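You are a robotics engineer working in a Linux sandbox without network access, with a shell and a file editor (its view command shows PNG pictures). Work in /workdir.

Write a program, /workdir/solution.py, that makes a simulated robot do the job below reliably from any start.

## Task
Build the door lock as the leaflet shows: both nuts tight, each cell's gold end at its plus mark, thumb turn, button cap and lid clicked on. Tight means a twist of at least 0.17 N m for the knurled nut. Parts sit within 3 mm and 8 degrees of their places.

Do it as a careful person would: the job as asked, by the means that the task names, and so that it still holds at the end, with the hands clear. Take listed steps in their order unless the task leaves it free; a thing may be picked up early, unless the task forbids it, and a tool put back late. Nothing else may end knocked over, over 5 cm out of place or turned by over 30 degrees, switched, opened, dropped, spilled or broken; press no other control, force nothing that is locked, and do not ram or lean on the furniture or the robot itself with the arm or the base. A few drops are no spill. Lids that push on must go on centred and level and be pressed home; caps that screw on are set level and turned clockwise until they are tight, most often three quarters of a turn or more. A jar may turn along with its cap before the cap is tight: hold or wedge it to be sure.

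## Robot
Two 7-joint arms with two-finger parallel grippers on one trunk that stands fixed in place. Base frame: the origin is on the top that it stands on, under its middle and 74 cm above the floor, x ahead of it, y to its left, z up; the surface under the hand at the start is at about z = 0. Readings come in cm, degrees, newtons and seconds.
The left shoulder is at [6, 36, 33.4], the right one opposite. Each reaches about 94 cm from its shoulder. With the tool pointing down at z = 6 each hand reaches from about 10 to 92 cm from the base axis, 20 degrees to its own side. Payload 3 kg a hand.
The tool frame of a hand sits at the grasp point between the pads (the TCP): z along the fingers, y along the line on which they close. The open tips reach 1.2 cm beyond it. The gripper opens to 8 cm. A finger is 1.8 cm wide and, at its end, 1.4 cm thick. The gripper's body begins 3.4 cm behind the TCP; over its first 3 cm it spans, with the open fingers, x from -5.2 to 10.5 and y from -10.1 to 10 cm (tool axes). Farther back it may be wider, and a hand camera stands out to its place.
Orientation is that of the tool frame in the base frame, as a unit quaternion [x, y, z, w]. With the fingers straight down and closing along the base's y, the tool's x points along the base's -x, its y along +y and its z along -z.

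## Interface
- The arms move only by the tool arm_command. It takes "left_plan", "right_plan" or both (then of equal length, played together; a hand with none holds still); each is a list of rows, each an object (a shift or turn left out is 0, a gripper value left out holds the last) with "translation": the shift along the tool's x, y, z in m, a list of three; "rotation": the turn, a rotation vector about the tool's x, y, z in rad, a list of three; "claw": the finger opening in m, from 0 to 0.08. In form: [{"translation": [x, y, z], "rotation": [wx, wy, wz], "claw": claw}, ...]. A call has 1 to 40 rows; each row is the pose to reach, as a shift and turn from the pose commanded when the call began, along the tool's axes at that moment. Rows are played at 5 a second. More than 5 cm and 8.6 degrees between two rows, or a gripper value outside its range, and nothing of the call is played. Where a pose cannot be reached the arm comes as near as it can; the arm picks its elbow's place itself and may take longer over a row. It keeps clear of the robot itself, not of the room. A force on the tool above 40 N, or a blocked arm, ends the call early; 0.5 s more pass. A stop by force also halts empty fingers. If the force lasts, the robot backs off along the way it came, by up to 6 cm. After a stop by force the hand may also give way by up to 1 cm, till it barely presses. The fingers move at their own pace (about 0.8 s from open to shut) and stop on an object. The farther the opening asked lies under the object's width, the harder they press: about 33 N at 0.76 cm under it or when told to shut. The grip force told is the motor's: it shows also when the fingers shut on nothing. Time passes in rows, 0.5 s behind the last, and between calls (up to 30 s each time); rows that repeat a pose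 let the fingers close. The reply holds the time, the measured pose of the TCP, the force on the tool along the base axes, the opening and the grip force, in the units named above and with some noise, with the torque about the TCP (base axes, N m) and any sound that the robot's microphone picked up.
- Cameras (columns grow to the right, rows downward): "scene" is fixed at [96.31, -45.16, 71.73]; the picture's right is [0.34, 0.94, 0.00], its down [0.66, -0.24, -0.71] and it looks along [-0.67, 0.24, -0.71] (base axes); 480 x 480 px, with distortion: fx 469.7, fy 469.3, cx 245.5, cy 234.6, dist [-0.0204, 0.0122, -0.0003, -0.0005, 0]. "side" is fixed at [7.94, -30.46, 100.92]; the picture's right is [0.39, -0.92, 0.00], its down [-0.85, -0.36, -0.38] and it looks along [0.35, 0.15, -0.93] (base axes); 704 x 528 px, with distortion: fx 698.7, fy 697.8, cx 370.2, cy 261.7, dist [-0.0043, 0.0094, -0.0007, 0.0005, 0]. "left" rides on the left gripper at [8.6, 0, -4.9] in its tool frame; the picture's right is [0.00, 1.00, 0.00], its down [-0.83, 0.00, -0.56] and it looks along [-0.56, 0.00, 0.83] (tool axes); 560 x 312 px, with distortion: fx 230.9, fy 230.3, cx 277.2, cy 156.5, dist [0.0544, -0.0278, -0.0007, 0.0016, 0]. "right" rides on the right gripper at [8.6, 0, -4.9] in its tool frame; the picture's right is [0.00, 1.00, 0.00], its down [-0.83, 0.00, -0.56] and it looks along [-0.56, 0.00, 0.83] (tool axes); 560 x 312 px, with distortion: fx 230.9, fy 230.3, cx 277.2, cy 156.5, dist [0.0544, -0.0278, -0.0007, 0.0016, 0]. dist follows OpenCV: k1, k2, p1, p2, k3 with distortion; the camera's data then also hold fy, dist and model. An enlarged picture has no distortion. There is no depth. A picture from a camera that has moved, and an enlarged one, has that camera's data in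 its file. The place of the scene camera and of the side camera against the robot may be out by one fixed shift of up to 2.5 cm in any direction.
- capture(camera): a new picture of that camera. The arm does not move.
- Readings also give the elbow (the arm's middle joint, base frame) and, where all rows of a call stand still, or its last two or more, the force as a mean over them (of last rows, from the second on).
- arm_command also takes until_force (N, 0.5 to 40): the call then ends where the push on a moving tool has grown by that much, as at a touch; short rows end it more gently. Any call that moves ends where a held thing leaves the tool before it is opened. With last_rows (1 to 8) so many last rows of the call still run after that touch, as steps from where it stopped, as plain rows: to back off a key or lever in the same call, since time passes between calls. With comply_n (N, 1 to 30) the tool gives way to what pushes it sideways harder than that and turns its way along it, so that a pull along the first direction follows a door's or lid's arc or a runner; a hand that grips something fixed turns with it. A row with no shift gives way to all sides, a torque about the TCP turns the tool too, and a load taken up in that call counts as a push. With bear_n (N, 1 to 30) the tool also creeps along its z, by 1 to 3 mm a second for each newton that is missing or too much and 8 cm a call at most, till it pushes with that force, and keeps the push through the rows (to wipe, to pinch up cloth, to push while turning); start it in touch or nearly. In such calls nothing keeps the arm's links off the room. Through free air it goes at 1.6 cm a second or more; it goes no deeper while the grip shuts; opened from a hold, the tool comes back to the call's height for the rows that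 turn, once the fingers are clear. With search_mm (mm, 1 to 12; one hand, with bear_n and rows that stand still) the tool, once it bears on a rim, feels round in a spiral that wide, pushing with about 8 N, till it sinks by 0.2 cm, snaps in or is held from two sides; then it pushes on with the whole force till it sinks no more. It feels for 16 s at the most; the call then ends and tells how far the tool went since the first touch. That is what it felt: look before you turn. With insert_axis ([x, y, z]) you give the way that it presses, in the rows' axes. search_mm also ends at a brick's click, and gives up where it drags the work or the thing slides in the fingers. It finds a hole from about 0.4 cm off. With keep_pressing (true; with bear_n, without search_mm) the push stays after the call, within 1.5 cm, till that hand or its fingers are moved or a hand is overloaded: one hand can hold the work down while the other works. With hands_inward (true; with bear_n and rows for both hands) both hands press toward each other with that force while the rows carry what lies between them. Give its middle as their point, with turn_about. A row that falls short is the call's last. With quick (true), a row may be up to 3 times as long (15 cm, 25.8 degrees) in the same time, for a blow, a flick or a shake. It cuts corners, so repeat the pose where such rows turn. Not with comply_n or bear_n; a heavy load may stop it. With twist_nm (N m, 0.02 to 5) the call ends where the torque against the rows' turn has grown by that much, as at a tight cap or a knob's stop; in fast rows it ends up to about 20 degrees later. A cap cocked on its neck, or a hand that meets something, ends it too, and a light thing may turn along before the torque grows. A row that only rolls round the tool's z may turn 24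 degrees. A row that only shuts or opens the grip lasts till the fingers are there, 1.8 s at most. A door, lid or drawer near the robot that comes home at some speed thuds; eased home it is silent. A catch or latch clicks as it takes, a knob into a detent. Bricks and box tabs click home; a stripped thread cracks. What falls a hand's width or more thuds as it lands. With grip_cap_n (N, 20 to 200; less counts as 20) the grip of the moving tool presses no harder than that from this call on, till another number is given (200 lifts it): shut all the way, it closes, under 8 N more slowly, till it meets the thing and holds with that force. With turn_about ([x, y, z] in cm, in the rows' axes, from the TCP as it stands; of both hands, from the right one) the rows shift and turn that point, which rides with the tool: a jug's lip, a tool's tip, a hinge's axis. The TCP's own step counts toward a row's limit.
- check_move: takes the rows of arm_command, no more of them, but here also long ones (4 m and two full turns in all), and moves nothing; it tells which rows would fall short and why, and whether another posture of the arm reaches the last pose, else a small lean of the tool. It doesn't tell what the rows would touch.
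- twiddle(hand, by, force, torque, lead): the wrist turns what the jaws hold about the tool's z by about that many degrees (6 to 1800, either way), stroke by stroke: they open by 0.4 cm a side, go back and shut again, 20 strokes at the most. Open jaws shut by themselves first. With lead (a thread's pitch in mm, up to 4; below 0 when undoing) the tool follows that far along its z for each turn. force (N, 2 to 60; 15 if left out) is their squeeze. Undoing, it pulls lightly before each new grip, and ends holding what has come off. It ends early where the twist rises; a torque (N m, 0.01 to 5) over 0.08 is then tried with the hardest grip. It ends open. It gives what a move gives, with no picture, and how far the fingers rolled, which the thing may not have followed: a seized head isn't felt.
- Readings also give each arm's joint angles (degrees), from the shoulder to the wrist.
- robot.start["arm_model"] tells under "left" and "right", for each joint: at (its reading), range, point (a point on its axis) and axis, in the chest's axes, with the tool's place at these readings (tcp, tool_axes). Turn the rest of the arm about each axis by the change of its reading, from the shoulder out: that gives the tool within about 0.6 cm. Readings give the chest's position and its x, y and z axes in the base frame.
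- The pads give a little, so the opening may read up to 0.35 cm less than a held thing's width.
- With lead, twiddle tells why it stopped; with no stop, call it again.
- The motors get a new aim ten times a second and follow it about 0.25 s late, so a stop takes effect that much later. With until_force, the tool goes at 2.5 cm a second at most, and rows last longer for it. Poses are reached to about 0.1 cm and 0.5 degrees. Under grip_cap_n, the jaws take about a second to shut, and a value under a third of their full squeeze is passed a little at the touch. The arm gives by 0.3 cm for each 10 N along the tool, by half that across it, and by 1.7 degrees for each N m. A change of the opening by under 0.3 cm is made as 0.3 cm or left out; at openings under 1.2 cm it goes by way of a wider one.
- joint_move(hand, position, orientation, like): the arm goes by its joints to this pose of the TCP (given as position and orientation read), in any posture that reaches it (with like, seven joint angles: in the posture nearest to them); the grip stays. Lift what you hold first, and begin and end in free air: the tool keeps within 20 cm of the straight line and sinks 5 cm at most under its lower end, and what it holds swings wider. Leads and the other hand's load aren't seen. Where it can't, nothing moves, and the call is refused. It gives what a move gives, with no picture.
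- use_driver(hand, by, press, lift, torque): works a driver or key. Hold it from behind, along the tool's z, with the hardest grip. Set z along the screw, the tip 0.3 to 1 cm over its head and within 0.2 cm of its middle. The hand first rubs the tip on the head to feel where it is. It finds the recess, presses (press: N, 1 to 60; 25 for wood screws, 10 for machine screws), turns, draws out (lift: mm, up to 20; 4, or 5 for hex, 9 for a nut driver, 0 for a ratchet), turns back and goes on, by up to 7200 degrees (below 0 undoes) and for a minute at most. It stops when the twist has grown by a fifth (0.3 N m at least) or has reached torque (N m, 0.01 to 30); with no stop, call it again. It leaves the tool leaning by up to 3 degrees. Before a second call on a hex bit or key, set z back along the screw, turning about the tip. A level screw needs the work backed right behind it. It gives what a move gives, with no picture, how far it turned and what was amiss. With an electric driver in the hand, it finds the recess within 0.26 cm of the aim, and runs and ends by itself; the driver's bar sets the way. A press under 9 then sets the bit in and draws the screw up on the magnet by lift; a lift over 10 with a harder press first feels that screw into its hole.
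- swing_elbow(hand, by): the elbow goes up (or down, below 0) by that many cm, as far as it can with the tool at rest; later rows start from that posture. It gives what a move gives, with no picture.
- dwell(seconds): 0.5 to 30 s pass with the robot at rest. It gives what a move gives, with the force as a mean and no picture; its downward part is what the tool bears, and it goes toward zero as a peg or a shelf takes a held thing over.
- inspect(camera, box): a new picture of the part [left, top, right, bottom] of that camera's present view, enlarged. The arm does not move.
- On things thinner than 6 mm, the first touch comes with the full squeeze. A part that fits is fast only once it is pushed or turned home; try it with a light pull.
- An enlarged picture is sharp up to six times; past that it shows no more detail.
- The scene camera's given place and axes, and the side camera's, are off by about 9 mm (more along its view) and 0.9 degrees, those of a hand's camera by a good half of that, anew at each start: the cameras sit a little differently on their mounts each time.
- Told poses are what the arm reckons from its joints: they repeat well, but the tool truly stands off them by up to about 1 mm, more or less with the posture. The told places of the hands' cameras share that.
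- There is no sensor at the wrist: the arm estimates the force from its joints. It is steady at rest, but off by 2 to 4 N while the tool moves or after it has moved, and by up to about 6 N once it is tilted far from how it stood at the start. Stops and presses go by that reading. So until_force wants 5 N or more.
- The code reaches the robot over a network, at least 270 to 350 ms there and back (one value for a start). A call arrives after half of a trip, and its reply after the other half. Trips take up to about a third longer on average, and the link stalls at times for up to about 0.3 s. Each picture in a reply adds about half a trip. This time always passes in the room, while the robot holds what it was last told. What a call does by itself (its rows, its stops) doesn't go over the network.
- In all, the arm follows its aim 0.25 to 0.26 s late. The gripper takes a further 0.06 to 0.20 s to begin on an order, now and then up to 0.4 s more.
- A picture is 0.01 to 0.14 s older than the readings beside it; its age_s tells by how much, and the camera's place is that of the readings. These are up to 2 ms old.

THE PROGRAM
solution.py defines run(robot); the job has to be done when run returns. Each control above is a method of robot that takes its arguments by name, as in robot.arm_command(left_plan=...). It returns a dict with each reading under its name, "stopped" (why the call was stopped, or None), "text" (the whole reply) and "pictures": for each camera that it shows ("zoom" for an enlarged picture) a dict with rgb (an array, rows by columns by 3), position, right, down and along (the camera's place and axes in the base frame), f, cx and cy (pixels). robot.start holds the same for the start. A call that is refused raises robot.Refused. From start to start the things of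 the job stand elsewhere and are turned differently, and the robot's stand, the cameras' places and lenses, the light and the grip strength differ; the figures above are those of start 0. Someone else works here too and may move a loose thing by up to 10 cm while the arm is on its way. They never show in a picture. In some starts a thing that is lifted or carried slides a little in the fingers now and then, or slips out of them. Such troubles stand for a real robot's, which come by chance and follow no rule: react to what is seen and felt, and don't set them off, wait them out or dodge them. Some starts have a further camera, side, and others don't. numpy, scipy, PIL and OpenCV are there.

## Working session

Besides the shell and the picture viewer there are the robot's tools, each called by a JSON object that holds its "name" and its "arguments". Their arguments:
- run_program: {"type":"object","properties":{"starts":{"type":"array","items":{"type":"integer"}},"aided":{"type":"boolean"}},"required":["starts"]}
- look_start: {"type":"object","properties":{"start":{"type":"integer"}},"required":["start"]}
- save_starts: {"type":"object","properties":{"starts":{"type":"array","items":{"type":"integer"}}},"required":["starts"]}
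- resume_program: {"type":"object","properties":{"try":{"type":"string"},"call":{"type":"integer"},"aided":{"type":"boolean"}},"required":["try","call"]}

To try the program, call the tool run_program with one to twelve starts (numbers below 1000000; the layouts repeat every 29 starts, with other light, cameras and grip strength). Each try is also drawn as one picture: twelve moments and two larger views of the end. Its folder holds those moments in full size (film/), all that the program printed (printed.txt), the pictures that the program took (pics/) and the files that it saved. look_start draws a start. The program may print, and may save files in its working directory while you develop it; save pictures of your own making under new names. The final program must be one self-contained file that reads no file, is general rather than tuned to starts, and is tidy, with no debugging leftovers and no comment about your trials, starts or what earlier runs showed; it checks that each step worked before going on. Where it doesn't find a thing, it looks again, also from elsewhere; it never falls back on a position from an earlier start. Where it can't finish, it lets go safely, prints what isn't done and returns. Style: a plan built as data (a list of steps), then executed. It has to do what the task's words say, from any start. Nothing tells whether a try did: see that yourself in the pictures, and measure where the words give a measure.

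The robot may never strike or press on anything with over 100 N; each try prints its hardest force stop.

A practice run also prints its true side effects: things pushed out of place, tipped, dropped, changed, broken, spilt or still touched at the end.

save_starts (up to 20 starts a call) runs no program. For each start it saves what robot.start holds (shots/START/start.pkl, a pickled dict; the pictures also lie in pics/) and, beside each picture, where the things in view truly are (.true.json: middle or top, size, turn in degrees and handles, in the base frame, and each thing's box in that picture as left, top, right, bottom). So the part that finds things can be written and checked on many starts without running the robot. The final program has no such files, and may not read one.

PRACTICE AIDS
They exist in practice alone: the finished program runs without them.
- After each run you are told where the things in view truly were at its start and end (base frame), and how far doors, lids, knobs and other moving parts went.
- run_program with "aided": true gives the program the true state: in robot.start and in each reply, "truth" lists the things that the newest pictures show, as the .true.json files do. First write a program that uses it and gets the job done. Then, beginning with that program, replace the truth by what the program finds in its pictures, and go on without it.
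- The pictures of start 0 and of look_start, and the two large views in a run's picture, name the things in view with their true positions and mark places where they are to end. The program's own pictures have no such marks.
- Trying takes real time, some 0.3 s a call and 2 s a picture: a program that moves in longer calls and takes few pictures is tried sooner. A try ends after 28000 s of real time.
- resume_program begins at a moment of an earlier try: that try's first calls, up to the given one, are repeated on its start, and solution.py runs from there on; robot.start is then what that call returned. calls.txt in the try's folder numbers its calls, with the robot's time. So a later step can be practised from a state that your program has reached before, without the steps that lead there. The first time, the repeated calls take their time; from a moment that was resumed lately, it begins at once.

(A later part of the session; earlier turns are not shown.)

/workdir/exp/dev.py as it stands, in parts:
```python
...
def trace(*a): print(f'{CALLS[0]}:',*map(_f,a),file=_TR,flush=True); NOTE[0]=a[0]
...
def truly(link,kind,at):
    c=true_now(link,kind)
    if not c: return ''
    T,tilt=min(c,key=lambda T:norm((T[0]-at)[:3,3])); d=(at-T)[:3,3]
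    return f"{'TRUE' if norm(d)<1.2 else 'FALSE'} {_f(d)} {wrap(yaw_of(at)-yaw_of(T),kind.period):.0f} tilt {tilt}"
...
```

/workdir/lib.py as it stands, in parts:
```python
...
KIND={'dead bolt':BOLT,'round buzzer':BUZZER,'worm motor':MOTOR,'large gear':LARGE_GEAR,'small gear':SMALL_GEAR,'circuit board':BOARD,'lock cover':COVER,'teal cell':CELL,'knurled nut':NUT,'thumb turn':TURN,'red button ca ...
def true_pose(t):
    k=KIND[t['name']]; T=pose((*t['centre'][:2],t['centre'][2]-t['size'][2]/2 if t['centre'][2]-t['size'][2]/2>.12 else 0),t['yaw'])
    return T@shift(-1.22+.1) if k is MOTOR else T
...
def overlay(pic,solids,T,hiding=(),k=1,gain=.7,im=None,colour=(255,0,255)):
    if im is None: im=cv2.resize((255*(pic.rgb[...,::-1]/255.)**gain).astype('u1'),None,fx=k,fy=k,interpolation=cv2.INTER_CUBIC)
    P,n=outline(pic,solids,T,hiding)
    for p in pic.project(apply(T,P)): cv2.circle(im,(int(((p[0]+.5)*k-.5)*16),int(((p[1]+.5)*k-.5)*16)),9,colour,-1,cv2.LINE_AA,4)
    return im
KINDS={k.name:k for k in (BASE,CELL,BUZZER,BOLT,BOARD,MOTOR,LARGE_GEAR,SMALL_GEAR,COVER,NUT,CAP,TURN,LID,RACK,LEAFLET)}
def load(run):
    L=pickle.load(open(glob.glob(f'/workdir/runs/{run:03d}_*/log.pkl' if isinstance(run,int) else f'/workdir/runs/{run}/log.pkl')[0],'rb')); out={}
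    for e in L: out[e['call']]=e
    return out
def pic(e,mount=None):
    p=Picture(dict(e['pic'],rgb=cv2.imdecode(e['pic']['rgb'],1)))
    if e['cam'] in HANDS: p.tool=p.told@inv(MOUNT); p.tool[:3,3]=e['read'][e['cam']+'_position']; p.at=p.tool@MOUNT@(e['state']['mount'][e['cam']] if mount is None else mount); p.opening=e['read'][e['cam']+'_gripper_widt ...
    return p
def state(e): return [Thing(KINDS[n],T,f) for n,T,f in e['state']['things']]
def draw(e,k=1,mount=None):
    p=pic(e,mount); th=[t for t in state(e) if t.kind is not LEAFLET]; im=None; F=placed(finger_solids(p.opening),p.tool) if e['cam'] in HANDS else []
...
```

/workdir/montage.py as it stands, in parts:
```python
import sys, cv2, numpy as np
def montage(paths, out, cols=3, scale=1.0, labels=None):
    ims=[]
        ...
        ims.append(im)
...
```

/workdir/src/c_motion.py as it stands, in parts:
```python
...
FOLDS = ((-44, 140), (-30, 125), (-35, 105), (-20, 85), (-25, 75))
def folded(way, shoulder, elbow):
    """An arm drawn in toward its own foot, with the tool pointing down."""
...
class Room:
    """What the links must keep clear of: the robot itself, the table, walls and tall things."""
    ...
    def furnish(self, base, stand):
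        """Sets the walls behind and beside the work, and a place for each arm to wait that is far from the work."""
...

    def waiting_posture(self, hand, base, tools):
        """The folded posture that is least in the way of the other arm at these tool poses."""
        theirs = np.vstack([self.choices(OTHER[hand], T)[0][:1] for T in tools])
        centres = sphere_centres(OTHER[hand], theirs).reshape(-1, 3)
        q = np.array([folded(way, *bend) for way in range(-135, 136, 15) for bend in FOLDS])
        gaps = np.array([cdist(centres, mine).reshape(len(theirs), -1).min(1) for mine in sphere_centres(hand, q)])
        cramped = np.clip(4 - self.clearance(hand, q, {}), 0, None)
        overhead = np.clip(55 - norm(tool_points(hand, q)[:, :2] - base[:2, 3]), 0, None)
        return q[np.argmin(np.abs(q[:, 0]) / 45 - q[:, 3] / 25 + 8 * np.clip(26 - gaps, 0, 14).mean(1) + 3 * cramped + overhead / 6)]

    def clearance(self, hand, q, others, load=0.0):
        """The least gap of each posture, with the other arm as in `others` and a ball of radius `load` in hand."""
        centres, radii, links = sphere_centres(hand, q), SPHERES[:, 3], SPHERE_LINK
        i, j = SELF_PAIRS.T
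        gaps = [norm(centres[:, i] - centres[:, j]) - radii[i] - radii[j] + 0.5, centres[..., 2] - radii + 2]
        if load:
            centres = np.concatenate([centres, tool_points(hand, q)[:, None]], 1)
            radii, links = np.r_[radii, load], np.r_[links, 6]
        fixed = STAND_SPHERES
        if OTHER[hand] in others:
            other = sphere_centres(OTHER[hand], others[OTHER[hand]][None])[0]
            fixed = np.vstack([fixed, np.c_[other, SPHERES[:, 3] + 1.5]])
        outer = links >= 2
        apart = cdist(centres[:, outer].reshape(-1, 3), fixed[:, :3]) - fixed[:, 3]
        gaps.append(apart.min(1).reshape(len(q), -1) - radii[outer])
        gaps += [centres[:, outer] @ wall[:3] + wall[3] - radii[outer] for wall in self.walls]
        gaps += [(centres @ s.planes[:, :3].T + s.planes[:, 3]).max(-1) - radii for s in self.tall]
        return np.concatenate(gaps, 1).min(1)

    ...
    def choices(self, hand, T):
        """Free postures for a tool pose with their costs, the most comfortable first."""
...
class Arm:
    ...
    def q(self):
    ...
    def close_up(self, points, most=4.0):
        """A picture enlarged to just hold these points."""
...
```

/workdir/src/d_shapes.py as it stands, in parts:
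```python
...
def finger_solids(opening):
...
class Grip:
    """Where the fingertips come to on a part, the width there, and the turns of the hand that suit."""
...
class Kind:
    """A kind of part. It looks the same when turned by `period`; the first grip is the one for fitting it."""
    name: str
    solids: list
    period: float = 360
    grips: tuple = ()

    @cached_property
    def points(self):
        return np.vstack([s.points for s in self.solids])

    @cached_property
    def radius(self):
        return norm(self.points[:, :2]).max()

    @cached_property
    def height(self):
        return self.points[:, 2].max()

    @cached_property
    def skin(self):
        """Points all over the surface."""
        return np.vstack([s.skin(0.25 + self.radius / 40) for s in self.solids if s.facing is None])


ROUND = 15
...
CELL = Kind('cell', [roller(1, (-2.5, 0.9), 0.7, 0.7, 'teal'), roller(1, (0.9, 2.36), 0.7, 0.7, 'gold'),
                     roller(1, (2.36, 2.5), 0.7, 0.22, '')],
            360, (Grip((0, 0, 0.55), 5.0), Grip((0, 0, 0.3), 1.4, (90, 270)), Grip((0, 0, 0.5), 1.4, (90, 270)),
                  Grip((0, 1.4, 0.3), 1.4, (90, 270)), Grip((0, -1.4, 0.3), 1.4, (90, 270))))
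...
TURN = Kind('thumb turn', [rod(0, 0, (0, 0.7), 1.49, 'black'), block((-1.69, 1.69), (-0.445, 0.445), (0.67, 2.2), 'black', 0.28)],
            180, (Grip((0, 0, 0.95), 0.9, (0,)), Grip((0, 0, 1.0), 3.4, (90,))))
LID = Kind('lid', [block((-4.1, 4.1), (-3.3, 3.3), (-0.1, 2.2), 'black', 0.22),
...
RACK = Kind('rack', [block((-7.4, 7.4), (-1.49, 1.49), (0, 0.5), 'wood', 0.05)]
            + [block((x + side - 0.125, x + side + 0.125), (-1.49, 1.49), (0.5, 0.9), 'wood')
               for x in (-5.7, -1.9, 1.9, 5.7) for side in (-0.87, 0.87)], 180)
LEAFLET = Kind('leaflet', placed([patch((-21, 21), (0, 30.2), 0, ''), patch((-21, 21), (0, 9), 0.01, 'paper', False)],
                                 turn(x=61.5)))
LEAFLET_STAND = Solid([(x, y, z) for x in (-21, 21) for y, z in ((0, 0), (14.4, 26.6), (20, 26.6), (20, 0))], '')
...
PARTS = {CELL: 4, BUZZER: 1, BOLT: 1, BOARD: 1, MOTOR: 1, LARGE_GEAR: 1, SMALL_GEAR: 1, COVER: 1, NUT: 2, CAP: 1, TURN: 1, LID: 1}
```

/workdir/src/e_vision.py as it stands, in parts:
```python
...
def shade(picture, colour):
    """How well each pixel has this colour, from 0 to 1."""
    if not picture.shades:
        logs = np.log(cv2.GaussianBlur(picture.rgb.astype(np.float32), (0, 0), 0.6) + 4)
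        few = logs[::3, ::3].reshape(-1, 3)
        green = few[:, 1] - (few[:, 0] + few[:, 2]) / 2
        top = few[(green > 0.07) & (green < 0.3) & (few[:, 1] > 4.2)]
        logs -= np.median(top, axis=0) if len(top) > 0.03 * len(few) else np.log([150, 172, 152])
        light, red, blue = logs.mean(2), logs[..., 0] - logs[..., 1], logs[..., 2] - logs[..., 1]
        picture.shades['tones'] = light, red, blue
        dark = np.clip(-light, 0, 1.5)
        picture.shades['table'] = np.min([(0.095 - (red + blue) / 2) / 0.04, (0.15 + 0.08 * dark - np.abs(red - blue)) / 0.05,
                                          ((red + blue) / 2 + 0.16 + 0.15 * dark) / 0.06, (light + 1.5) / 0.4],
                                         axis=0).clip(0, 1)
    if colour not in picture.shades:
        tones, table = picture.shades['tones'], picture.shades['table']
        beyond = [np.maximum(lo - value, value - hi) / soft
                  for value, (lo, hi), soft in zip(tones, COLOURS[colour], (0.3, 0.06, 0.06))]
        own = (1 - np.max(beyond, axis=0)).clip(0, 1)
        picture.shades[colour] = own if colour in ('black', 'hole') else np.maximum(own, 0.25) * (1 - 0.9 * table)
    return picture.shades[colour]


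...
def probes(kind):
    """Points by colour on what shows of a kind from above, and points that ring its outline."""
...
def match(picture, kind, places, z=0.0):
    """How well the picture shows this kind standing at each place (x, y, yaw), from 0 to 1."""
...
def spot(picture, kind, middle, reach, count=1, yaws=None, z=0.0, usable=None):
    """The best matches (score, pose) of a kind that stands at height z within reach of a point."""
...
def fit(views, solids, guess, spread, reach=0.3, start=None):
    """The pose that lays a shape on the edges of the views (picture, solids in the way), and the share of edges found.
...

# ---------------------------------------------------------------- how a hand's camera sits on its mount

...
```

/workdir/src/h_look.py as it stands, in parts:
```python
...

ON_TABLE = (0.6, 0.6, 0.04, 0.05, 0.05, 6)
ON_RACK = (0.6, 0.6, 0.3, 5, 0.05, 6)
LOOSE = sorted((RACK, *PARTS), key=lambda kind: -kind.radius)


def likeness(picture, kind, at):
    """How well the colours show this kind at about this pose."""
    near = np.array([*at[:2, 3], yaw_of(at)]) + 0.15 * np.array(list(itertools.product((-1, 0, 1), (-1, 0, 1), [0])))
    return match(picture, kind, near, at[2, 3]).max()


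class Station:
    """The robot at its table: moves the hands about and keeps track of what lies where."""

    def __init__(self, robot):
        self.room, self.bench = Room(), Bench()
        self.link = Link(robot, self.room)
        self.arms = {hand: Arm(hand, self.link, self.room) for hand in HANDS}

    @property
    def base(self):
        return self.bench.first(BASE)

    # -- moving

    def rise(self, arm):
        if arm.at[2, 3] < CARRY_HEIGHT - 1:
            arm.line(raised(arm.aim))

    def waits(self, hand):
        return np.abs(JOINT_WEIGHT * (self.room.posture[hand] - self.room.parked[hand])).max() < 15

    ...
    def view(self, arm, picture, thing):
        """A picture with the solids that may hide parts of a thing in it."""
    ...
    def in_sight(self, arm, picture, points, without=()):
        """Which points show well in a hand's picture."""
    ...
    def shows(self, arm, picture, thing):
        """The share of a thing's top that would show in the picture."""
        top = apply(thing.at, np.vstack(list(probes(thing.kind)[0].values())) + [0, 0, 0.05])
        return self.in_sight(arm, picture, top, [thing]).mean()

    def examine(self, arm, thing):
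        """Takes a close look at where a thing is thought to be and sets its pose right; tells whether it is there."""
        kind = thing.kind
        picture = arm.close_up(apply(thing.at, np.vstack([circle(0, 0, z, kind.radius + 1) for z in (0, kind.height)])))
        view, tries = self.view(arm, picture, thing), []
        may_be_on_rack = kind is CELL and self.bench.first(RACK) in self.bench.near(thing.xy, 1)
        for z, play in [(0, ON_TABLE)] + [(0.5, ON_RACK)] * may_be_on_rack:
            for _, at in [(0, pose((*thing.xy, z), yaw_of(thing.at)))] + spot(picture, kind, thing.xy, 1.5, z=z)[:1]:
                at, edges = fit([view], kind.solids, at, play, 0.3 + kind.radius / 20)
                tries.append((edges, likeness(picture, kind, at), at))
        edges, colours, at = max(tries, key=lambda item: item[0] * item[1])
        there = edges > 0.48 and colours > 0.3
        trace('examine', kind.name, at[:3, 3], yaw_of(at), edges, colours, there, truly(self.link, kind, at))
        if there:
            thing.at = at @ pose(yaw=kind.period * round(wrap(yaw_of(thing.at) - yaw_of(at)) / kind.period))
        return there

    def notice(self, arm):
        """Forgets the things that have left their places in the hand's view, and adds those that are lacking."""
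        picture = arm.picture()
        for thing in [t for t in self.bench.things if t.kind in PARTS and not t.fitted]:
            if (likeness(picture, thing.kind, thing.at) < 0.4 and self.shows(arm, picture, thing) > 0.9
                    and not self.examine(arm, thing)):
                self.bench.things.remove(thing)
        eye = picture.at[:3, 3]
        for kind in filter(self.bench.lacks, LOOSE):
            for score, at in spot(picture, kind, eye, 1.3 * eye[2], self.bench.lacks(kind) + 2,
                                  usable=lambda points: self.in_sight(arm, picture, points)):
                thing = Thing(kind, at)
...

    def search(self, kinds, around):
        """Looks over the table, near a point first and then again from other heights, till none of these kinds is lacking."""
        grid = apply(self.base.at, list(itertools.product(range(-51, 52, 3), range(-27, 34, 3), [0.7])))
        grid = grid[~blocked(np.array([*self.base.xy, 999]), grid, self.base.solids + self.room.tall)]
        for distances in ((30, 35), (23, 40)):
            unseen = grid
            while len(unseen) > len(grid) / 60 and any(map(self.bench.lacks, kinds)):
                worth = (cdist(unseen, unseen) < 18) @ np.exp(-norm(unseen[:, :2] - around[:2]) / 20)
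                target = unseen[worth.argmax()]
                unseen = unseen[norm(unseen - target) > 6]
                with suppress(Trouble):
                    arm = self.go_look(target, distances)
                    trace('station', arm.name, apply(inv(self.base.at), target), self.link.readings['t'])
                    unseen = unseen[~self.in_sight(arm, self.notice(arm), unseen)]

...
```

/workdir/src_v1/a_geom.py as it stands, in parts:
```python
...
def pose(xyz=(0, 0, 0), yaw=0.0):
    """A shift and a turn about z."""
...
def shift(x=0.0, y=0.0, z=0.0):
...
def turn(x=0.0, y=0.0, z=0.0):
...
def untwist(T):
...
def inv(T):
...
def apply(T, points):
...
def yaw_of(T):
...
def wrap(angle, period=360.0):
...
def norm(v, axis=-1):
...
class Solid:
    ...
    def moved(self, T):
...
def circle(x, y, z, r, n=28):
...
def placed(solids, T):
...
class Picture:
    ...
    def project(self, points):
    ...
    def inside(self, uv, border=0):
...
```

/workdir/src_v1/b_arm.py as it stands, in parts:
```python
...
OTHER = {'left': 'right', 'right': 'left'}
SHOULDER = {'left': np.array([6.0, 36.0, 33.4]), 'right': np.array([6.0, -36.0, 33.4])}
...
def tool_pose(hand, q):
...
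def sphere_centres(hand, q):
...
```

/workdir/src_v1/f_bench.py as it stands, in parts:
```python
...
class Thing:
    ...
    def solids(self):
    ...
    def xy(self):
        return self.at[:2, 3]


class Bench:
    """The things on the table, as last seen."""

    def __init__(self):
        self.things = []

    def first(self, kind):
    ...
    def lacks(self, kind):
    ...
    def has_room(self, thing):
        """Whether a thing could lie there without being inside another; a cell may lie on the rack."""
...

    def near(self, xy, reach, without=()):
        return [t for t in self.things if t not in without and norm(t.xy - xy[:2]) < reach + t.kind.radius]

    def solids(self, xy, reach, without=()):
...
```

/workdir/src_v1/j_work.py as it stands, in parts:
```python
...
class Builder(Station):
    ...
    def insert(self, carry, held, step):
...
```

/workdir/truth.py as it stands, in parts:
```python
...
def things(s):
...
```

```bash
cd /workdir; python - <<'E'
p='/workdir/src/c_motion.py'; s=open(p).read()
a=s.index("    def waiting_posture"); b=s.index("    def clearance(self, hand, q, others")
s=s[:a]+'''    def waiting_posture(self, hand, base, tools):
        """The folded posture that is least in the way of the other arm at these tool poses, and easy to swing to."""
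        theirs = np.vstack([self.choices(OTHER[hand], T)[0][:1] for T in tools])
        centres = sphere_centres(OTHER[hand], theirs).reshape(-1, 3)
        toward = np.degrees(np.arctan2(*(base[:3, 3] - SHOULDER[hand])[1::-1]))

        def cost(q):
            gaps = cdist(centres, sphere_centres(hand, q[None])[0]).reshape(len(theirs), -1).min(1)
            cramped = max(0, 3 - self.clearance(hand, np.linspace(np.r_[toward, q[1:]], q, 16), {}).min())
            overhead = max(0, 55 - norm((tool_pose(hand, q) - base)[:2, 3]))
            return abs(q[0] - toward) / 30 - q[3] / 25 + 8 * np.clip(26 - gaps, 0, 14).mean() + 3 * cramped + overhead / 6

        return min((folded(way, *bend) for way in range(-135, 136, 15) for bend in FOLDS), key=cost)

'''+s[b:]
open(p,'w').write(s)
E
python - <<'E'
import sys; sys.path.insert(0,'/workdir'); 
import os; os.chdir('/workdir')
from lib import *
P=pickle.load(open('plates.pkl','rb'))
for s in (0,1,2,3,4,5,8,16,28):
    B=P[s]; room=Room(); t=time.time(); room.furnish(B,LEAFLET_STAND.moved(B@shift(1.5,26)))
    print(s,B[:2,3].round(),round(yaw_of(B)),[(q[[0,1,3]].tolist(),room.clearance(h,q[None],{}).round(1).item()) for h,q in room.parked.items()],round(time.time()-t,1))
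E
python t_ref.py | grep -v "^left \[\|^right \["
python - <<'E'
import glob,re,collections
import numpy as np
T=collections.defaultdict(list)
for f in glob.glob('/workdir/runs/014_*/trace.txt'):
    for l in open(f):
        m=re.match(r'\d+: examine (.*?) \[.*?\] \S+ (\S+) (\S+) (True|False) ?(TRUE|FALSE)? ?(\[.*?\])?',l)
        if m: T[(m[1],m[5],m[4])].append((float(m[2]),float(m[3]),m[6]))
for k in sorted(T,key=str): a=np.array([x[:2] for x in T[k]]); print(k,len(a),'edges',a[:,0].min(),a[:,0].max(),'col',a[:,1].min(),a[:,1].max(), max([np.abs(np.array(x[2][1:-1].split(),float)).max() for x in T[k] if x[2]],default=''))
E
```

```text
0 [ 31. -16.] -46 [([-30.0, -20.0, 85.0], 1.1), ([-120.0, -30.0, 125.0], 11.3)] 0.5
1 [ 31. -24.] -90 [([-15.0, -20.0, 85.0], 1.9), ([-135.0, -30.0, 125.0], 11.3)] 0.5
2 [ 31. -24.] -90 [([-15.0, -20.0, 85.0], 1.9), ([-135.0, -30.0, 125.0], 11.3)] 0.5
3 [ 31. -16.] -45 [([-30.0, -20.0, 85.0], 1.1), ([-135.0, -30.0, 125.0], 11.3)] 0.6
4 [ 31. -17.] -47 [([-30.0, -20.0, 85.0], 1.1), ([-120.0, -30.0, 125.0], 11.3)] 0.5
5 [ 35. -20.] -47 [([-30.0, -20.0, 85.0], 1.1), ([-135.0, -30.0, 125.0], 11.3)] 0.5
8 [40. 26.] -136 [([135.0, -30.0, 125.0], 11.3), ([30.0, -20.0, 85.0], 1.0)] 0.5
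16 [40. 26.] -136 [([135.0, -30.0, 125.0], 11.3), ([30.0, -20.0, 85.0], 1.0)] 0.5
28 [ 30. -24.] -90 [([-15.0, -20.0, 85.0], 1.9), ([-135.0, -30.0, 125.0], 11.3)] 0.5
left parked [-30. -20.   0.  85.   0. 115.   0.] [38. 17. 69.] [8.11373892 1.06144677]
[[-30. -20.   0.  85.   0. 115.   0.]] 0.002277374267578125
right parked [-135.  -30.    0.  125.    0.   85.    0.] [-22. -64.  49.] [8.11373892 7.88621945]
[[-135.  -30.    0.  125.    0.   85.    0.]] 0.001256704330444336
left parked [135. -30.   0. 125.   0.  85.   0.] [-22.  64.  49.] [10.88230758 11.29951685]
[[135. -30.   0. 125.   0.  85.   0.]] 0.003286123275756836
right parked [ 30. -20.   0.  85.   0. 115.   0.] [ 38. -17.  69.] [1.20125439 1.12537242]
[[ 30. -20.   0.  85.   0. 115.   0.]] 0.0011234283447265625
left parked [135. -30.   0. 125.   0.  85.   0.] [-22.  64.  49.] [11.29951685 11.29951685]
[[135. -30.   0. 125.   0.  85.   0.]] 0.0013158321380615234
right parked [ 30. -20.   0.  85.   0. 115.   0.] [ 38. -17.  69.] [11.10750284  1.06489194]
[[ 30. -20.   0.  85.   0. 115.   0.]] 0.0025491714477539062
('board', 'TRUE', 'True') 5 edges 0.9 0.96 col 0.77 0.98 0.18
('bolt', 'FALSE', 'False') 16 edges 0.05 0.36 col 0.2 0.47 42.62
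('bolt', 'TRUE', 'False') 2 edges 0.42 0.44 col 0.57 0.82 0.52
('bolt', 'TRUE', 'True') 5 edges 0.68 0.8 col 0.65 1.0 0.23
('button cap', 'TRUE', 'True') 6 edges 0.75 0.98 col 0.92 1.0 0.1
('buzzer', 'FALSE', 'False') 37 edges 0.02 0.46 col 0.1 0.93 38.62
('buzzer', 'TRUE', 'False') 2 edges 0.32 0.41 col 0.74 0.83 0.85
('buzzer', 'TRUE', 'True') 5 edges 0.95 1.0 col 0.71 1.0 0.31
('cell', 'FALSE', 'False') 4 edges 0.19 0.28 col 0.52 0.59 2.06
('cell', 'TRUE', 'False') 2 edges 0.33 0.95 col 0.3 0.47 0.71
('cell', 'TRUE', 'True') 33 edges 0.53 0.98 col 0.58 1.0 0.53
('cover', 'FALSE', 'False') 10 edges 0.02 0.16 col 0.35 0.52 80.64
('cover', 'TRUE', 'True') 3 edges 0.88 0.96 col 0.74 1.0 0.28
('large gear', 'FALSE', 'False') 10 edges 0.04 0.22 col 0.21 0.54 57.5
('large gear', 'TRUE', 'False') 1 edges 0.29 0.29 col 0.68 0.68 0.65
('large gear', 'TRUE', 'True') 5 edges 0.63 0.88 col 0.84 1.0 0.28
('lid', 'FALSE', 'False') 1 edges 0.1 0.1 col 0.46 0.46 3.86
('lid', 'TRUE', 'True') 11 edges 0.69 0.98 col 0.87 0.98 0.17
('motor', 'TRUE', 'True') 5 edges 0.67 0.81 col 0.95 1.0 0.13
('nut', 'FALSE', 'False') 32 edges 0.18 0.36 col 0.46 0.81 42.48
('nut', 'TRUE', 'False') 2 edges 0.88 0.9 col 0.2 0.28 0.13
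('nut', 'TRUE', 'True') 8 edges 0.79 0.98 col 0.82 1.0 0.37
('rack', None, 'False') 14 edges 0.15 0.47 col 0.31 0.62 
('rack', None, 'True') 7 edges 0.49 0.67 col 0.56 0.81 
('small gear', 'TRUE', 'True') 6 edges 0.81 0.96 col 0.57 1.0 0.16
('thumb turn', 'FALSE', 'False') 14 edges 0.0 0.34 col 0.12 0.75 60.88
('thumb turn', 'TRUE', 'False') 2 edges 0.23 0.47 col 0.68 0.77 0.26
('thumb turn', 'TRUE', 'True') 3 edges 0.94 0.97 col 0.68 0.94 0.16
```

```bash
cd /workdir; grep -n "False TRUE\|rack" runs/014_*/trace.txt | grep examine | sed 's/runs.014_//;s/.trace.txt:[0-9]*//' | cut -c1-150; grep "True TRUE" runs/014_*/trace.txt | awk '{for(i=1;i<=NF;i++) if($i=="TRUE"){a=$(i+1);b=$(i+2);c=$(i+3); gsub(/[\[\]]/,"",a);gsub(/[\[\]]/,"",c); if(a*a+b*b+c*c>0.07) print}}' | sed 's/runs.014_//;s/.trace.txt//'
```

```text
start1:12: examine rack [44.62 -16.13 -0.00] 87.74 0.35 0.41 False 
start1:47: examine rack [44.56 -11.68 0.01] 90.00 0.67 0.63 True 
start1:51: examine nut [33.13 -50.29 0.00] -0.37 0.90 0.28 False TRUE [0.13 -0.09 0.00] -3 tilt 0
start1:52: examine thumb turn [40.16 -55.07 -0.00] 162.96 0.47 0.77 False TRUE [0.16 0.13 -0.00] -13 tilt 0
start12:14: examine rack [34.38 0.61 -0.00] 135.14 0.44 0.46 False 
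start12:15: examine rack [34.97 -0.11 0.00] 132.98 0.20 0.44 False 
start12:16: examine rack [35.56 -0.76 -0.00] 133.83 0.39 0.45 False 
start2:49: examine rack [44.67 -17.47 0.00] 89.96 0.34 0.38 False 
start2:54: examine cell [41.95 -6.29 -0.00] -58.73 0.33 0.47 False TRUE [0.15 0.71 -0.00] 116 tilt 0
start2:58: examine thumb turn [31.09 -39.44 0.00] 14.41 0.23 0.68 False TRUE [0.19 0.26 0.00] -77 tilt 0
start2:71: examine rack [44.37 -11.93 -0.01] 90.18 0.67 0.81 True 
start2:85: examine bolt [22.23 -60.98 -0.00] -123.03 0.42 0.57 False TRUE [0.43 0.52 -0.05] 2 tilt 0
start2:97: examine buzzer [18.36 -30.55 -0.00] -0.14 0.32 0.83 False TRUE [-0.34 0.85 -0.05] 5 tilt 0
start2:98: examine buzzer [18.44 -30.78 -0.00] 1.30 0.41 0.74 False TRUE [-0.26 0.62 -0.05] 6 tilt 0
start2:115: examine bolt [21.90 -61.42 -0.01] -123.93 0.44 0.82 False TRUE [0.10 0.08 -0.06] 1 tilt 0
start2:118: examine nut [31.88 -54.69 0.01] 0.14 0.88 0.20 False TRUE [-0.12 0.11 0.01] 0 tilt 0
start21:27: examine rack [36.74 -2.06 -0.00] 133.37 0.34 0.62 False 
start21:28: examine rack [35.50 -0.87 -0.01] 135.07 0.58 0.64 True 
start28:20: examine rack [44.78 -18.28 0.01] 97.18 0.23 0.31 False 
start28:26: examine large gear [40.36 5.95 0.00] 0.56 0.29 0.68 False TRUE [-0.34 -0.65 0.00] 4 tilt 0
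start28:48: examine rack [44.83 -18.11 -0.00] 97.96 0.23 0.38 False 
start28:60: examine rack [43.04 -9.03 -0.01] 97.96 0.49 0.65 True 
start3:13: examine rack [35.46 -0.83 -0.01] 135.18 0.47 0.47 False 
start3:14: examine rack [36.55 -2.81 0.00] 126.59 0.23 0.42 False 
start34:14: examine rack [33.63 -1.19 -0.00] 123.32 0.60 0.57 True 
start4:12: examine rack [34.40 0.52 0.00] 132.83 0.38 0.56 False 
start4:13: examine rack [35.53 -0.86 -0.01] 135.26 0.56 0.56 True 
start4:17: examine cell [30.81 -1.81 0.01] 100.79 0.95 0.30 False TRUE [0.01 -0.01 0.01] -0 tilt 0
start7:14: examine rack [35.81 0.98 0.00] 141.18 0.29 0.52 False 
start7:15: examine rack [39.51 -1.59 -0.00] 156.05 0.15 0.43 False 
start7:16: examine rack [35.88 0.92 0.00] 141.21 0.40 0.52 False 
start8:13: examine rack [58.51 23.62 -0.00] 45.03 0.66 0.71 True 
start1:18: examine cell [44.82 -17.71 0.01] -89.68 0.77 0.73 True TRUE [0.32 0.09 -0.49] 0 tilt 7
start12:19: examine cell [37.05 -1.86 0.01] -45.17 0.81 0.71 True TRUE [0.05 0.44 -0.49] -0 tilt 7
start12:20: examine cell [37.09 -1.88 0.00] -44.46 0.83 0.69 True TRUE [0.09 0.42 -0.50] 1 tilt 7
start19:14: examine cell [32.11 -1.88 0.00] -50.79 0.84 0.73 True TRUE [0.01 0.42 -0.50] -1 tilt 7
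start19:15: examine cell [29.65 1.13 0.01] -50.53 0.84 0.60 True TRUE [-0.05 0.53 -0.49] -1 tilt 7
start19:16: examine cell [29.78 0.94 0.00] -44.88 0.64 0.58 True TRUE [0.08 0.34 -0.50] 5 tilt 7
start2:53: examine cell [44.82 -13.92 0.00] -84.11 0.53 0.66 True TRUE [0.32 0.08 -0.50] 6 tilt 7
start2:73: examine cell [50.23 -10.86 0.20] 18.31 0.88 1.00 True TRUE [-0.27 0.24 0.20] 1 tilt 0
start2:75: examine large gear [59.02 3.40 -0.02] 0.83 0.83 0.99 True TRUE [-0.28 0.10 -0.02] -5 tilt 0
start28:24: examine cell [44.91 -18.13 0.01] -83.23 0.89 0.64 True TRUE [0.31 0.17 -0.49] -0 tilt 7
start28:51: examine cell [51.46 -20.22 0.00] -81.16 0.93 1.00 True TRUE [0.06 0.28 0.00] -0 tilt 0
start28:59: examine cover [45.58 -64.11 0.04] 84.99 0.96 0.74 True TRUE [0.28 0.09 -0.01] 1 tilt 0
start28:61: examine cell [41.17 -12.51 -0.00] -171.34 0.91 0.64 True TRUE [-0.33 -0.01 -0.00] -0 tilt 11
start28:88: examine nut [17.55 -55.87 0.01] -1.47 0.94 1.00 True TRUE [-0.05 -0.37 0.01] -0 tilt 0
start28:89: examine buzzer [22.79 -45.21 -0.00] -0.02 0.98 0.92 True TRUE [-0.11 -0.31 -0.05] -5 tilt 0
start3:18: examine cell [37.10 -1.84 0.01] -44.70 0.89 0.69 True TRUE [0.10 0.46 -0.49] 0 tilt 7
start3:19: examine cell [37.11 -1.84 0.00] -44.36 0.86 0.72 True TRUE [0.11 0.46 -0.50] 1 tilt 7
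start7:19: examine cell [35.79 1.62 0.01] -38.83 0.81 0.73 True TRUE [0.09 0.52 -0.49] 0 tilt 7
start7:21: examine cell [35.80 1.62 0.01] -38.75 0.86 0.74 True TRUE [0.10 0.52 -0.49] 0 tilt 7
start8:19: examine cell [59.54 16.70 0.26] 19.68 0.92 1.00 True TRUE [-0.16 0.20 0.26] 1 tilt 0
start8:21: examine cell [63.68 21.70 0.30] 121.72 0.98 0.66 True TRUE [-0.22 0.20 0.30] -0 tilt 0
```

```bash
cd /workdir; cat > grab.py <<'E'
from lib import *
# grab.py cols scale run:call ...  (raw pictures; +call draws overlay)
ims=[];C={}
for a in sys.argv[3:]:
    r,c=a.split(':'); L=C.setdefault(r,None) or load(r if '_' in r else int(r)); C={r:L}; k=float(sys.argv[2])
    ims.append(draw(L[int(c)],k) if c[0]=='+' else cv2.resize(pic(L[int(c)]).rgb[...,::-1],None,fx=k,fy=k,interpolation=cv2.INTER_CUBIC))
montage(ims,'view/a.png',int(sys.argv[1]),1,sys.argv[3:])
E
python grab.py 4 0.65 014_start1:12 014_start1:47 014_start1:51 014_start1:52 014_start12:14 014_start2:58 014_start2:115 014_start2:118 014_start2:97 014_start28:26 014_start28:61 014_start4:17 014_start3:18 014_start8:21 014_start7:16 014_start28:60
```

```text
(no output)
```

View /workdir/view/a.png

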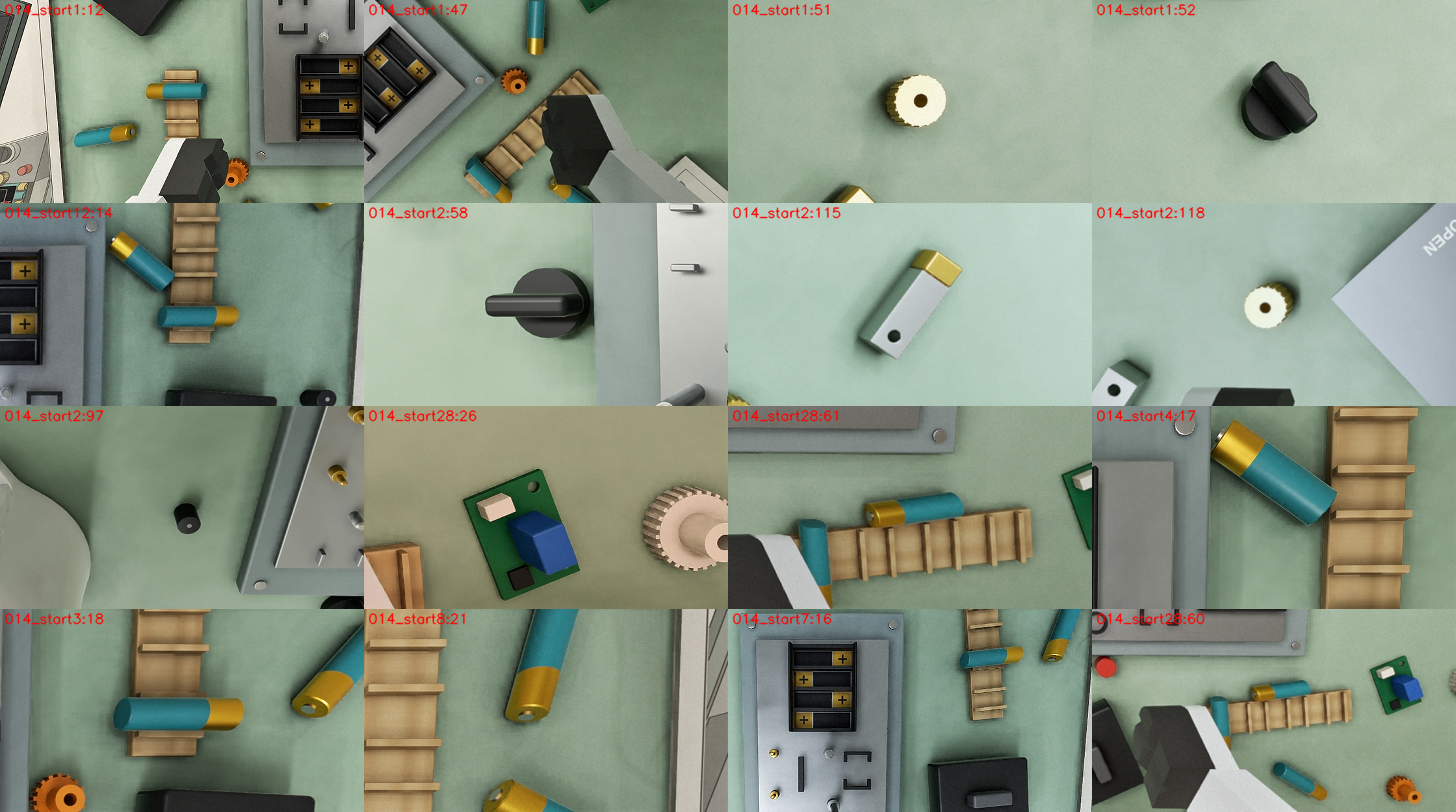

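```bash
cd /workdir; python - <<'E'
p='src/d_shapes.py'; s=open(p).read()
s=s.replace('''    """A kind of part. It looks the same when turned by `period`; the first grip is the one for fitting it."""
    name: str
    solids: list
    period: float = 360
    grips: tuple = ()
''','''    """A kind of part. It is the same when turned by `period`, and has about the same colours when moved by `doubts`.

    The first grip is the one for fitting it.
    """
    name: str
    solids: list
    period: float = 360
    grips: tuple = ()
    doubts: tuple = (np.eye(4),)
''')
s=s.replace("180, (Grip((0, 0, 0.95), 0.9, (0,)), Grip((0, 0, 1.0), 3.4, (90,))))","180, (Grip((0, 0, 0.95), 0.9, (0,)), Grip((0, 0, 1.0), 3.4, (90,))), tuple(turn(z=a) for a in range(0, 180, 20)))")
s=s.replace("for x in (-5.7, -1.9, 1.9, 5.7) for side in (-0.87, 0.87)], 180)","for x in (-5.7, -1.9, 1.9, 5.7) for side in (-0.87, 0.87)],\n            180, (), tuple(shift(x) for x in np.linspace(-3.8, 3.8, 9)))")
open(p,'w').write(s)
p='src/e_vision.py'; s=open(p).read()
s=s.replace("""        picture.shades[colour] = own if colour in ('black', 'hole') else np.maximum(own, 0.25) * (1 - 0.9 * table)
""","""        if colour not in ('black', 'hole'):
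            own = np.maximum(own, 0.25) * (1 - 0.9 * table)
        if colour in ('gold', 'steel'):
            own = np.maximum(own, 0.8 * (picture.rgb[..., 0] > 235))
        picture.shades[colour] = own
""")
s=s.replace('''# ---------------------------------------------------------------- how a hand's camera''','''def likeness(picture, kind, at):
    """How well the colours show this kind at about this pose."""
    near = np.array([*at[:2, 3], yaw_of(at)]) + 0.15 * np.array(list(itertools.product((-1, 0, 1), (-1, 0, 1), [0])))
    return match(picture, kind, near, at[2, 3]).max()


def identify(view, kind, guess):
    """The pose of a level thing that stands at about the guess, or None if the view shows none there."""
    picture, tries = view[0], []
    for start in [guess] + [at for _, at in spot(picture, kind, guess[:3, 3], 1.5, z=guess[2, 3])]:
        for doubt in kind.doubts:
            at, edges = fit([view], kind.solids, start @ doubt, (0.8, 0.8, 0.03, 0.05, 0.05, 8), 0.5)
            tries.append((edges, likeness(picture, kind, at), at))
        if max(edges * colours for edges, colours, _ in tries) > 0.6:
            break
    edges, colours, at = max(tries, key=lambda item: item[0] * (item[1] + 0.2))
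    LAST[:] = edges, colours, at
    if edges > (0.6 if kind.radius < 1.8 else 0.4) and (colours > 0.45 or edges > 0.75):
        return at @ pose(yaw=kind.period * round(wrap(yaw_of(guess) - yaw_of(at)) / kind.period))
    return None


LAST = []


# ---------------------------------------------------------------- how a hand's camera''')
open(p,'w').write(s)
p='src/f_bench.py'; s=open(p).read()
s=s.replace('''    def near(self, xy''','''    def ground(self, thing):
        """The height at which a loose thing lies: a cell may lie on the rack."""
        rack = self.first(RACK)
        on_rack = rack and thing.kind is CELL and np.all(np.abs(apply(inv(rack.at), thing.at[:3, 3])[:2]) < (7.4, 1.2))
        return 0.5 if on_rack else 0.0

    def near(self, xy''')
open(p,'w').write(s)
p='src/h_look.py'; s=open(p).read()
a=s.index("ON_TABLE = "); b=s.index("class Station")
s=s[:a]+'''LOOSE = sorted((RACK, *PARTS), key=lambda kind: -kind.radius)


'''+s[b:]
a=s.index("    def examine"); b=s.index("    def search")
s=s[:a]+'''    def examine(self, arm, thing):
        """Takes a close look at where a thing is thought to be and sets its pose right; tells whether it is there."""
        picture = arm.close_up(thing.surround(1))
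        at = identify(self.view(arm, picture, thing), thing.kind, pose((*thing.xy, self.bench.ground(thing)), yaw_of(thing.at)))
        trace('examine', thing.kind.name, LAST[2][:3, 3], yaw_of(LAST[2]), *LAST[:2], at is not None, truly(self.link, thing.kind, LAST[2]))
        if at is not None:
            thing.at = at
        return at is not None

    def notice(self, arm):
        """Forgets the things that have left their places in the hand's view, and adds those that are lacking."""
        picture = arm.picture()
        for thing in [t for t in self.bench.things if t.kind in PARTS and not t.fitted]:
            unlike = likeness(picture, thing.kind, thing.at) < 0.4 or abs(thing.at[2, 3] - self.bench.ground(thing)) > 0.3
            if unlike and self.shows(arm, picture, thing) > 0.9 and not self.examine(arm, thing):
                self.bench.things.remove(thing)
        eye = picture.at[:3, 3]
        for kind in filter(self.bench.lacks, LOOSE):
            for score, at in spot(picture, kind, eye, 1.3 * eye[2], self.bench.lacks(kind) + 2,
                                  usable=lambda points: self.in_sight(arm, picture, points)):
                thing = Thing(kind, at)
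                if (score > 0.36 and self.bench.lacks(kind) and self.bench.has_room(thing)
                        and self.shows(arm, picture, thing) > 0.75 and (trace('  hit', kind.name, score) or True)
                        and self.examine(arm, thing) and self.bench.has_room(thing)):
                    self.bench.things.append(thing)
        return picture

'''+s[b:]
s=s.replace('''        """The share of a thing's top that would show in the picture."""
        top =''','''        """The share of a thing's top that would show in the picture; none if the picture's border cuts it."""
        if not picture.inside(picture.project(thing.surround(0))).all():
            return 0.0
        top =''')
open(p,'w').write(s)
p='src/f_bench.py'; s=open(p).read()
s=s.replace('''        return self.at[:2, 3]

''','''        return self.at[:2, 3]

    def surround(self, margin):
        """Points that enclose all that the thing may take up, and a margin."""
        points = np.vstack([apply(self.at @ doubt, self.kind.points) for doubt in self.kind.doubts])
        return (points[:, None] + circle(0, 0, 0, margin, 4)).reshape(-1, 3)

''',1)
open(p,'w').write(s)
E
cat > t_ex.py <<'E'
from lib import *
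import re,collections
R=collections.defaultdict(list)
for run in sys.argv[1:]:
  L=load(run)
  for l in open(f'runs/{run}/trace.txt'):
    m=re.match(r'(\d+): examine (.*?) \[(.*?)\] (\S+) (\S+) (\S+) (True|False)',l)
    if not m: continue
    e=L[int(m[1])]; k=KINDS[m[2]]; p=pic(e); g=pose(np.array(m[3].split(),float)*[1,1,0],float(m[4]))
    b=Bench(); b.things=[t for t in state(e) if not(t.kind is k and norm(t.xy-g[:2,3])<2)]
    tr=[(true_pose(t)) for t in e['read']['truth'] if KIND.get(t['name']) is k]
    if k is RACK: tr=[pose((*t['centre'][:2],0),t['yaw']) for t in e['read']['truth'] if t['name']=='cell rest']
    T=min(tr,key=lambda T:norm((T-g)[:2,3]),default=None); real=T is not None and norm((T-g)[:2,3])<(1.5 if k is not RACK else 9)
    if real: g[2,3]=T[2,3]
    t0=time.time(); at=identify((p,b.solids(g[:2,3],k.radius+10)+placed(finger_solids(p.opening),p.tool)),k,g); dt=time.time()-t0
    err=(norm((LAST[2]-T)[:2,3]),abs(wrap(yaw_of(LAST[2])-yaw_of(T),k.period))*(k.period!=ROUND)) if real else (0,0)
    R[k.name,bool(real),at is not None].append((*LAST[:2],*err,dt))
    if real!=(at is not None) or real and (err[0]>.4 or err[1]>5) or k is RACK: print(run,m[1],k.name,real,at is not None,np.round([*LAST[:2],*err],2),LAST[2][:2,3].round(1))
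for k in sorted(R): a=np.array(R[k]); print(k,len(a),'edges %.2f-%.2f col %.2f-%.2f err %.2f %.0f t %.1f'%(a[:,0].min(),a[:,0].max(),a[:,1].min(),a[:,1].max(),a[:,2].max(),a[:,3].max(),a[:,4].max()))
E
python t_ex.py $(cd runs; ls -d 014_*)
```

```text
014_start1 12 rack False False [0.71 0.37 0.   0.  ] [ 44.7 -12.1]
014_start1 15 bolt False True [0.4  0.49 0.   0.  ] [ 57.6 -27.4]
014_start1 47 rack False True [0.6  0.65 0.   0.  ] [ 44.6 -12. ]
014_start12 14 rack False True [0.67 0.48 0.   0.  ] [32.8  1.8]
014_start12 15 rack False True [0.61 0.48 0.   0.  ] [33.   1.6]
014_start12 16 rack False True [0.52 0.47 0.   0.  ] [33.  2.]
014_start19 18 thumb turn False True [0.7  0.52 0.   0.  ] [43.2 -5.2]
014_start2 49 rack False False [0.46 0.32 0.   0.  ] [ 44.7 -13.7]
014_start2 54 cell True False [  0.39   0.48   0.6  116.38] [41.3 -6.7]
014_start2 71 rack False True [0.67 0.81 0.   0.  ] [ 44.4 -11.9]
014_start2 85 bolt True True [  0.5    0.52   0.47 179.11] [ 21.6 -61.9]
014_start21 27 rack False True [0.77 0.61 0.   0.  ] [33.   1.6]
014_start21 28 rack False True [0.82 0.61 0.   0.  ] [32.8  1.8]
014_start28 20 rack False False [0.52 0.31 0.   0.  ] [ 43.7 -12.6]
014_start28 25 cell False True [0.86 0.69 0.   0.  ] [ 44.8 -18.2]
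014_start28 48 rack False False [0.35 0.32 0.   0.  ] [ 43.1 -12.6]
014_start28 60 rack False True [0.5  0.71 0.   0.  ] [ 43.2 -10.5]
014_start3 13 rack False True [0.61 0.48 0.   0.  ] [32.8  1.8]
014_start3 14 rack False True [0.47 0.47 0.   0.  ] [34.2  0.4]
014_start34 14 rack False True [0.67 0.57 0.   0.  ] [33.5 -1. ]
014_start4 12 rack False True [0.78 0.51 0.   0.  ] [32.8  1.8]
014_start4 13 rack False True [0.81 0.51 0.   0.  ] [32.8  1.8]
014_start7 14 rack False True [0.74 0.53 0.   0.  ] [34.   2.4]
014_start7 15 rack False True [0.76 0.53 0.   0.  ] [34.   2.4]
014_start7 16 rack False True [0.73 0.52 0.   0.  ] [34.   2.4]
014_start8 13 rack False True [0.78 0.71 0.   0.  ] [58.3 23.8]
('board', True, True) 5 edges 0.90-0.96 col 0.77-0.98 err 0.19 0 t 0.1
('bolt', False, False) 15 edges 0.07-0.37 col 0.20-0.66 err 0.00 0 t 0.2
('bolt', False, True) 1 edges 0.40-0.40 col 0.49-0.49 err 0.00 0 t 0.1
('bolt', True, True) 7 edges 0.44-0.79 col 0.52-1.00 err 0.47 179 t 0.1
('button cap', True, True) 6 edges 0.74-0.96 col 0.92-1.00 err 0.11 0 t 0.0
('buzzer', False, False) 37 edges 0.00-0.52 col 0.10-0.93 err 0.00 0 t 0.1
('buzzer', True, True) 7 edges 0.95-1.00 col 0.69-1.00 err 0.33 0 t 0.1
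('cell', False, False) 3 edges 0.20-0.58 col 0.37-0.55 err 0.00 0 t 0.1
('cell', False, True) 1 edges 0.86-0.86 col 0.69-0.69 err 0.00 0 t 0.1
('cell', True, False) 1 edges 0.39-0.39 col 0.48-0.48 err 0.60 116 t 0.1
('cell', True, True) 34 edges 0.84-0.99 col 0.30-1.00 err 0.33 1 t 0.1
('cover', False, False) 10 edges 0.02-0.17 col 0.36-0.55 err 0.00 0 t 0.1
('cover', True, True) 3 edges 0.88-0.96 col 0.74-1.00 err 0.29 1 t 0.1
('large gear', False, False) 10 edges 0.05-0.23 col 0.21-0.55 err 0.00 0 t 0.1
('large gear', True, True) 6 edges 0.62-0.89 col 0.68-1.00 err 0.30 0 t 0.1
('lid', False, False) 1 edges 0.16-0.16 col 0.45-0.45 err 0.00 0 t 0.1
('lid', True, True) 11 edges 0.69-0.98 col 0.87-0.98 err 0.21 1 t 0.1
('motor', True, True) 5 edges 0.68-0.81 col 0.95-1.00 err 0.13 1 t 0.0
('nut', False, False) 32 edges 0.20-0.36 col 0.44-0.81 err 0.00 0 t 0.2
('nut', True, True) 10 edges 0.78-0.95 col 0.75-1.00 err 0.38 0 t 0.0
('rack', False, False) 4 edges 0.35-0.71 col 0.31-0.37 err 0.00 0 t 0.9
('rack', False, True) 17 edges 0.47-0.82 col 0.47-0.81 err 0.00 0 t 1.2
('small gear', True, True) 6 edges 0.80-0.95 col 0.57-1.00 err 0.16 0 t 0.1
('thumb turn', False, False) 13 edges 0.13-0.53 col 0.10-0.75 err 0.00 0 t 0.7
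('thumb turn', False, True) 1 edges 0.70-0.70 col 0.52-0.52 err 0.00 0 t 0.6
('thumb turn', True, True) 5 edges 0.93-0.97 col 0.64-0.98 err 0.18 2 t 0.2
```

```bash
cd /workdir; cat > t_one.py <<'E'
from lib import *
L=load(sys.argv[1]); ims=[]
for c in sys.argv[3:]:
    e=L[int(c)]; p=pic(e); k=KINDS[sys.argv[2]]
    T=min([true_pose(t) for t in e['read']['truth'] if KIND.get(t['name']) is k],key=lambda T:norm(p.project(T[:3,3])-[280,156]))
    at,ed=fit([(p,[])],k.solids,T,(0.8, 0.8, 0.03, 0.05, 0.05, 8),.3); print(ed,likeness(p,k,at),(at-T)[:3,3],[(s,untwist(inv(T)@a).round(1)) for s,a in spot(p,k,T[:3,3],1.5)])
    ims+=[overlay(p,k.solids,at,k=1)]+[cv2.cvtColor((shade(p,c)*255).astype('u1'),8) for c in list(probes(k)[0])+['table']]
montage(ims,'view/a.png',len(probes(k)[0])+2,.65)
E
python t_one.py 014_start2 bolt 85 115
```

```text
0.5574468085106383 0.468269659678652 [ 0.10531964 -0.00819602  0.00498001] [(0.7099376265562521, array([-0.9,  0. ,  0. ,  0. ,  0. , -0.2])), (0.5614991341514383, array([ 2.000e-01,  1.000e-01,  0.000e+00, -0.000e+00, -0.000e+00,
       -1.793e+02]))]
0.44 0.8200463470666984 [ 0.09929441  0.08105566 -0.00394304] [(0.8195199268311345, array([-0.1,  0.1,  0. ,  0. ,  0. ,  1.5])), (0.30598365762807717, array([  -1.8,    0. ,    0. ,   -0. ,   -0. , -179.8]))]
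```

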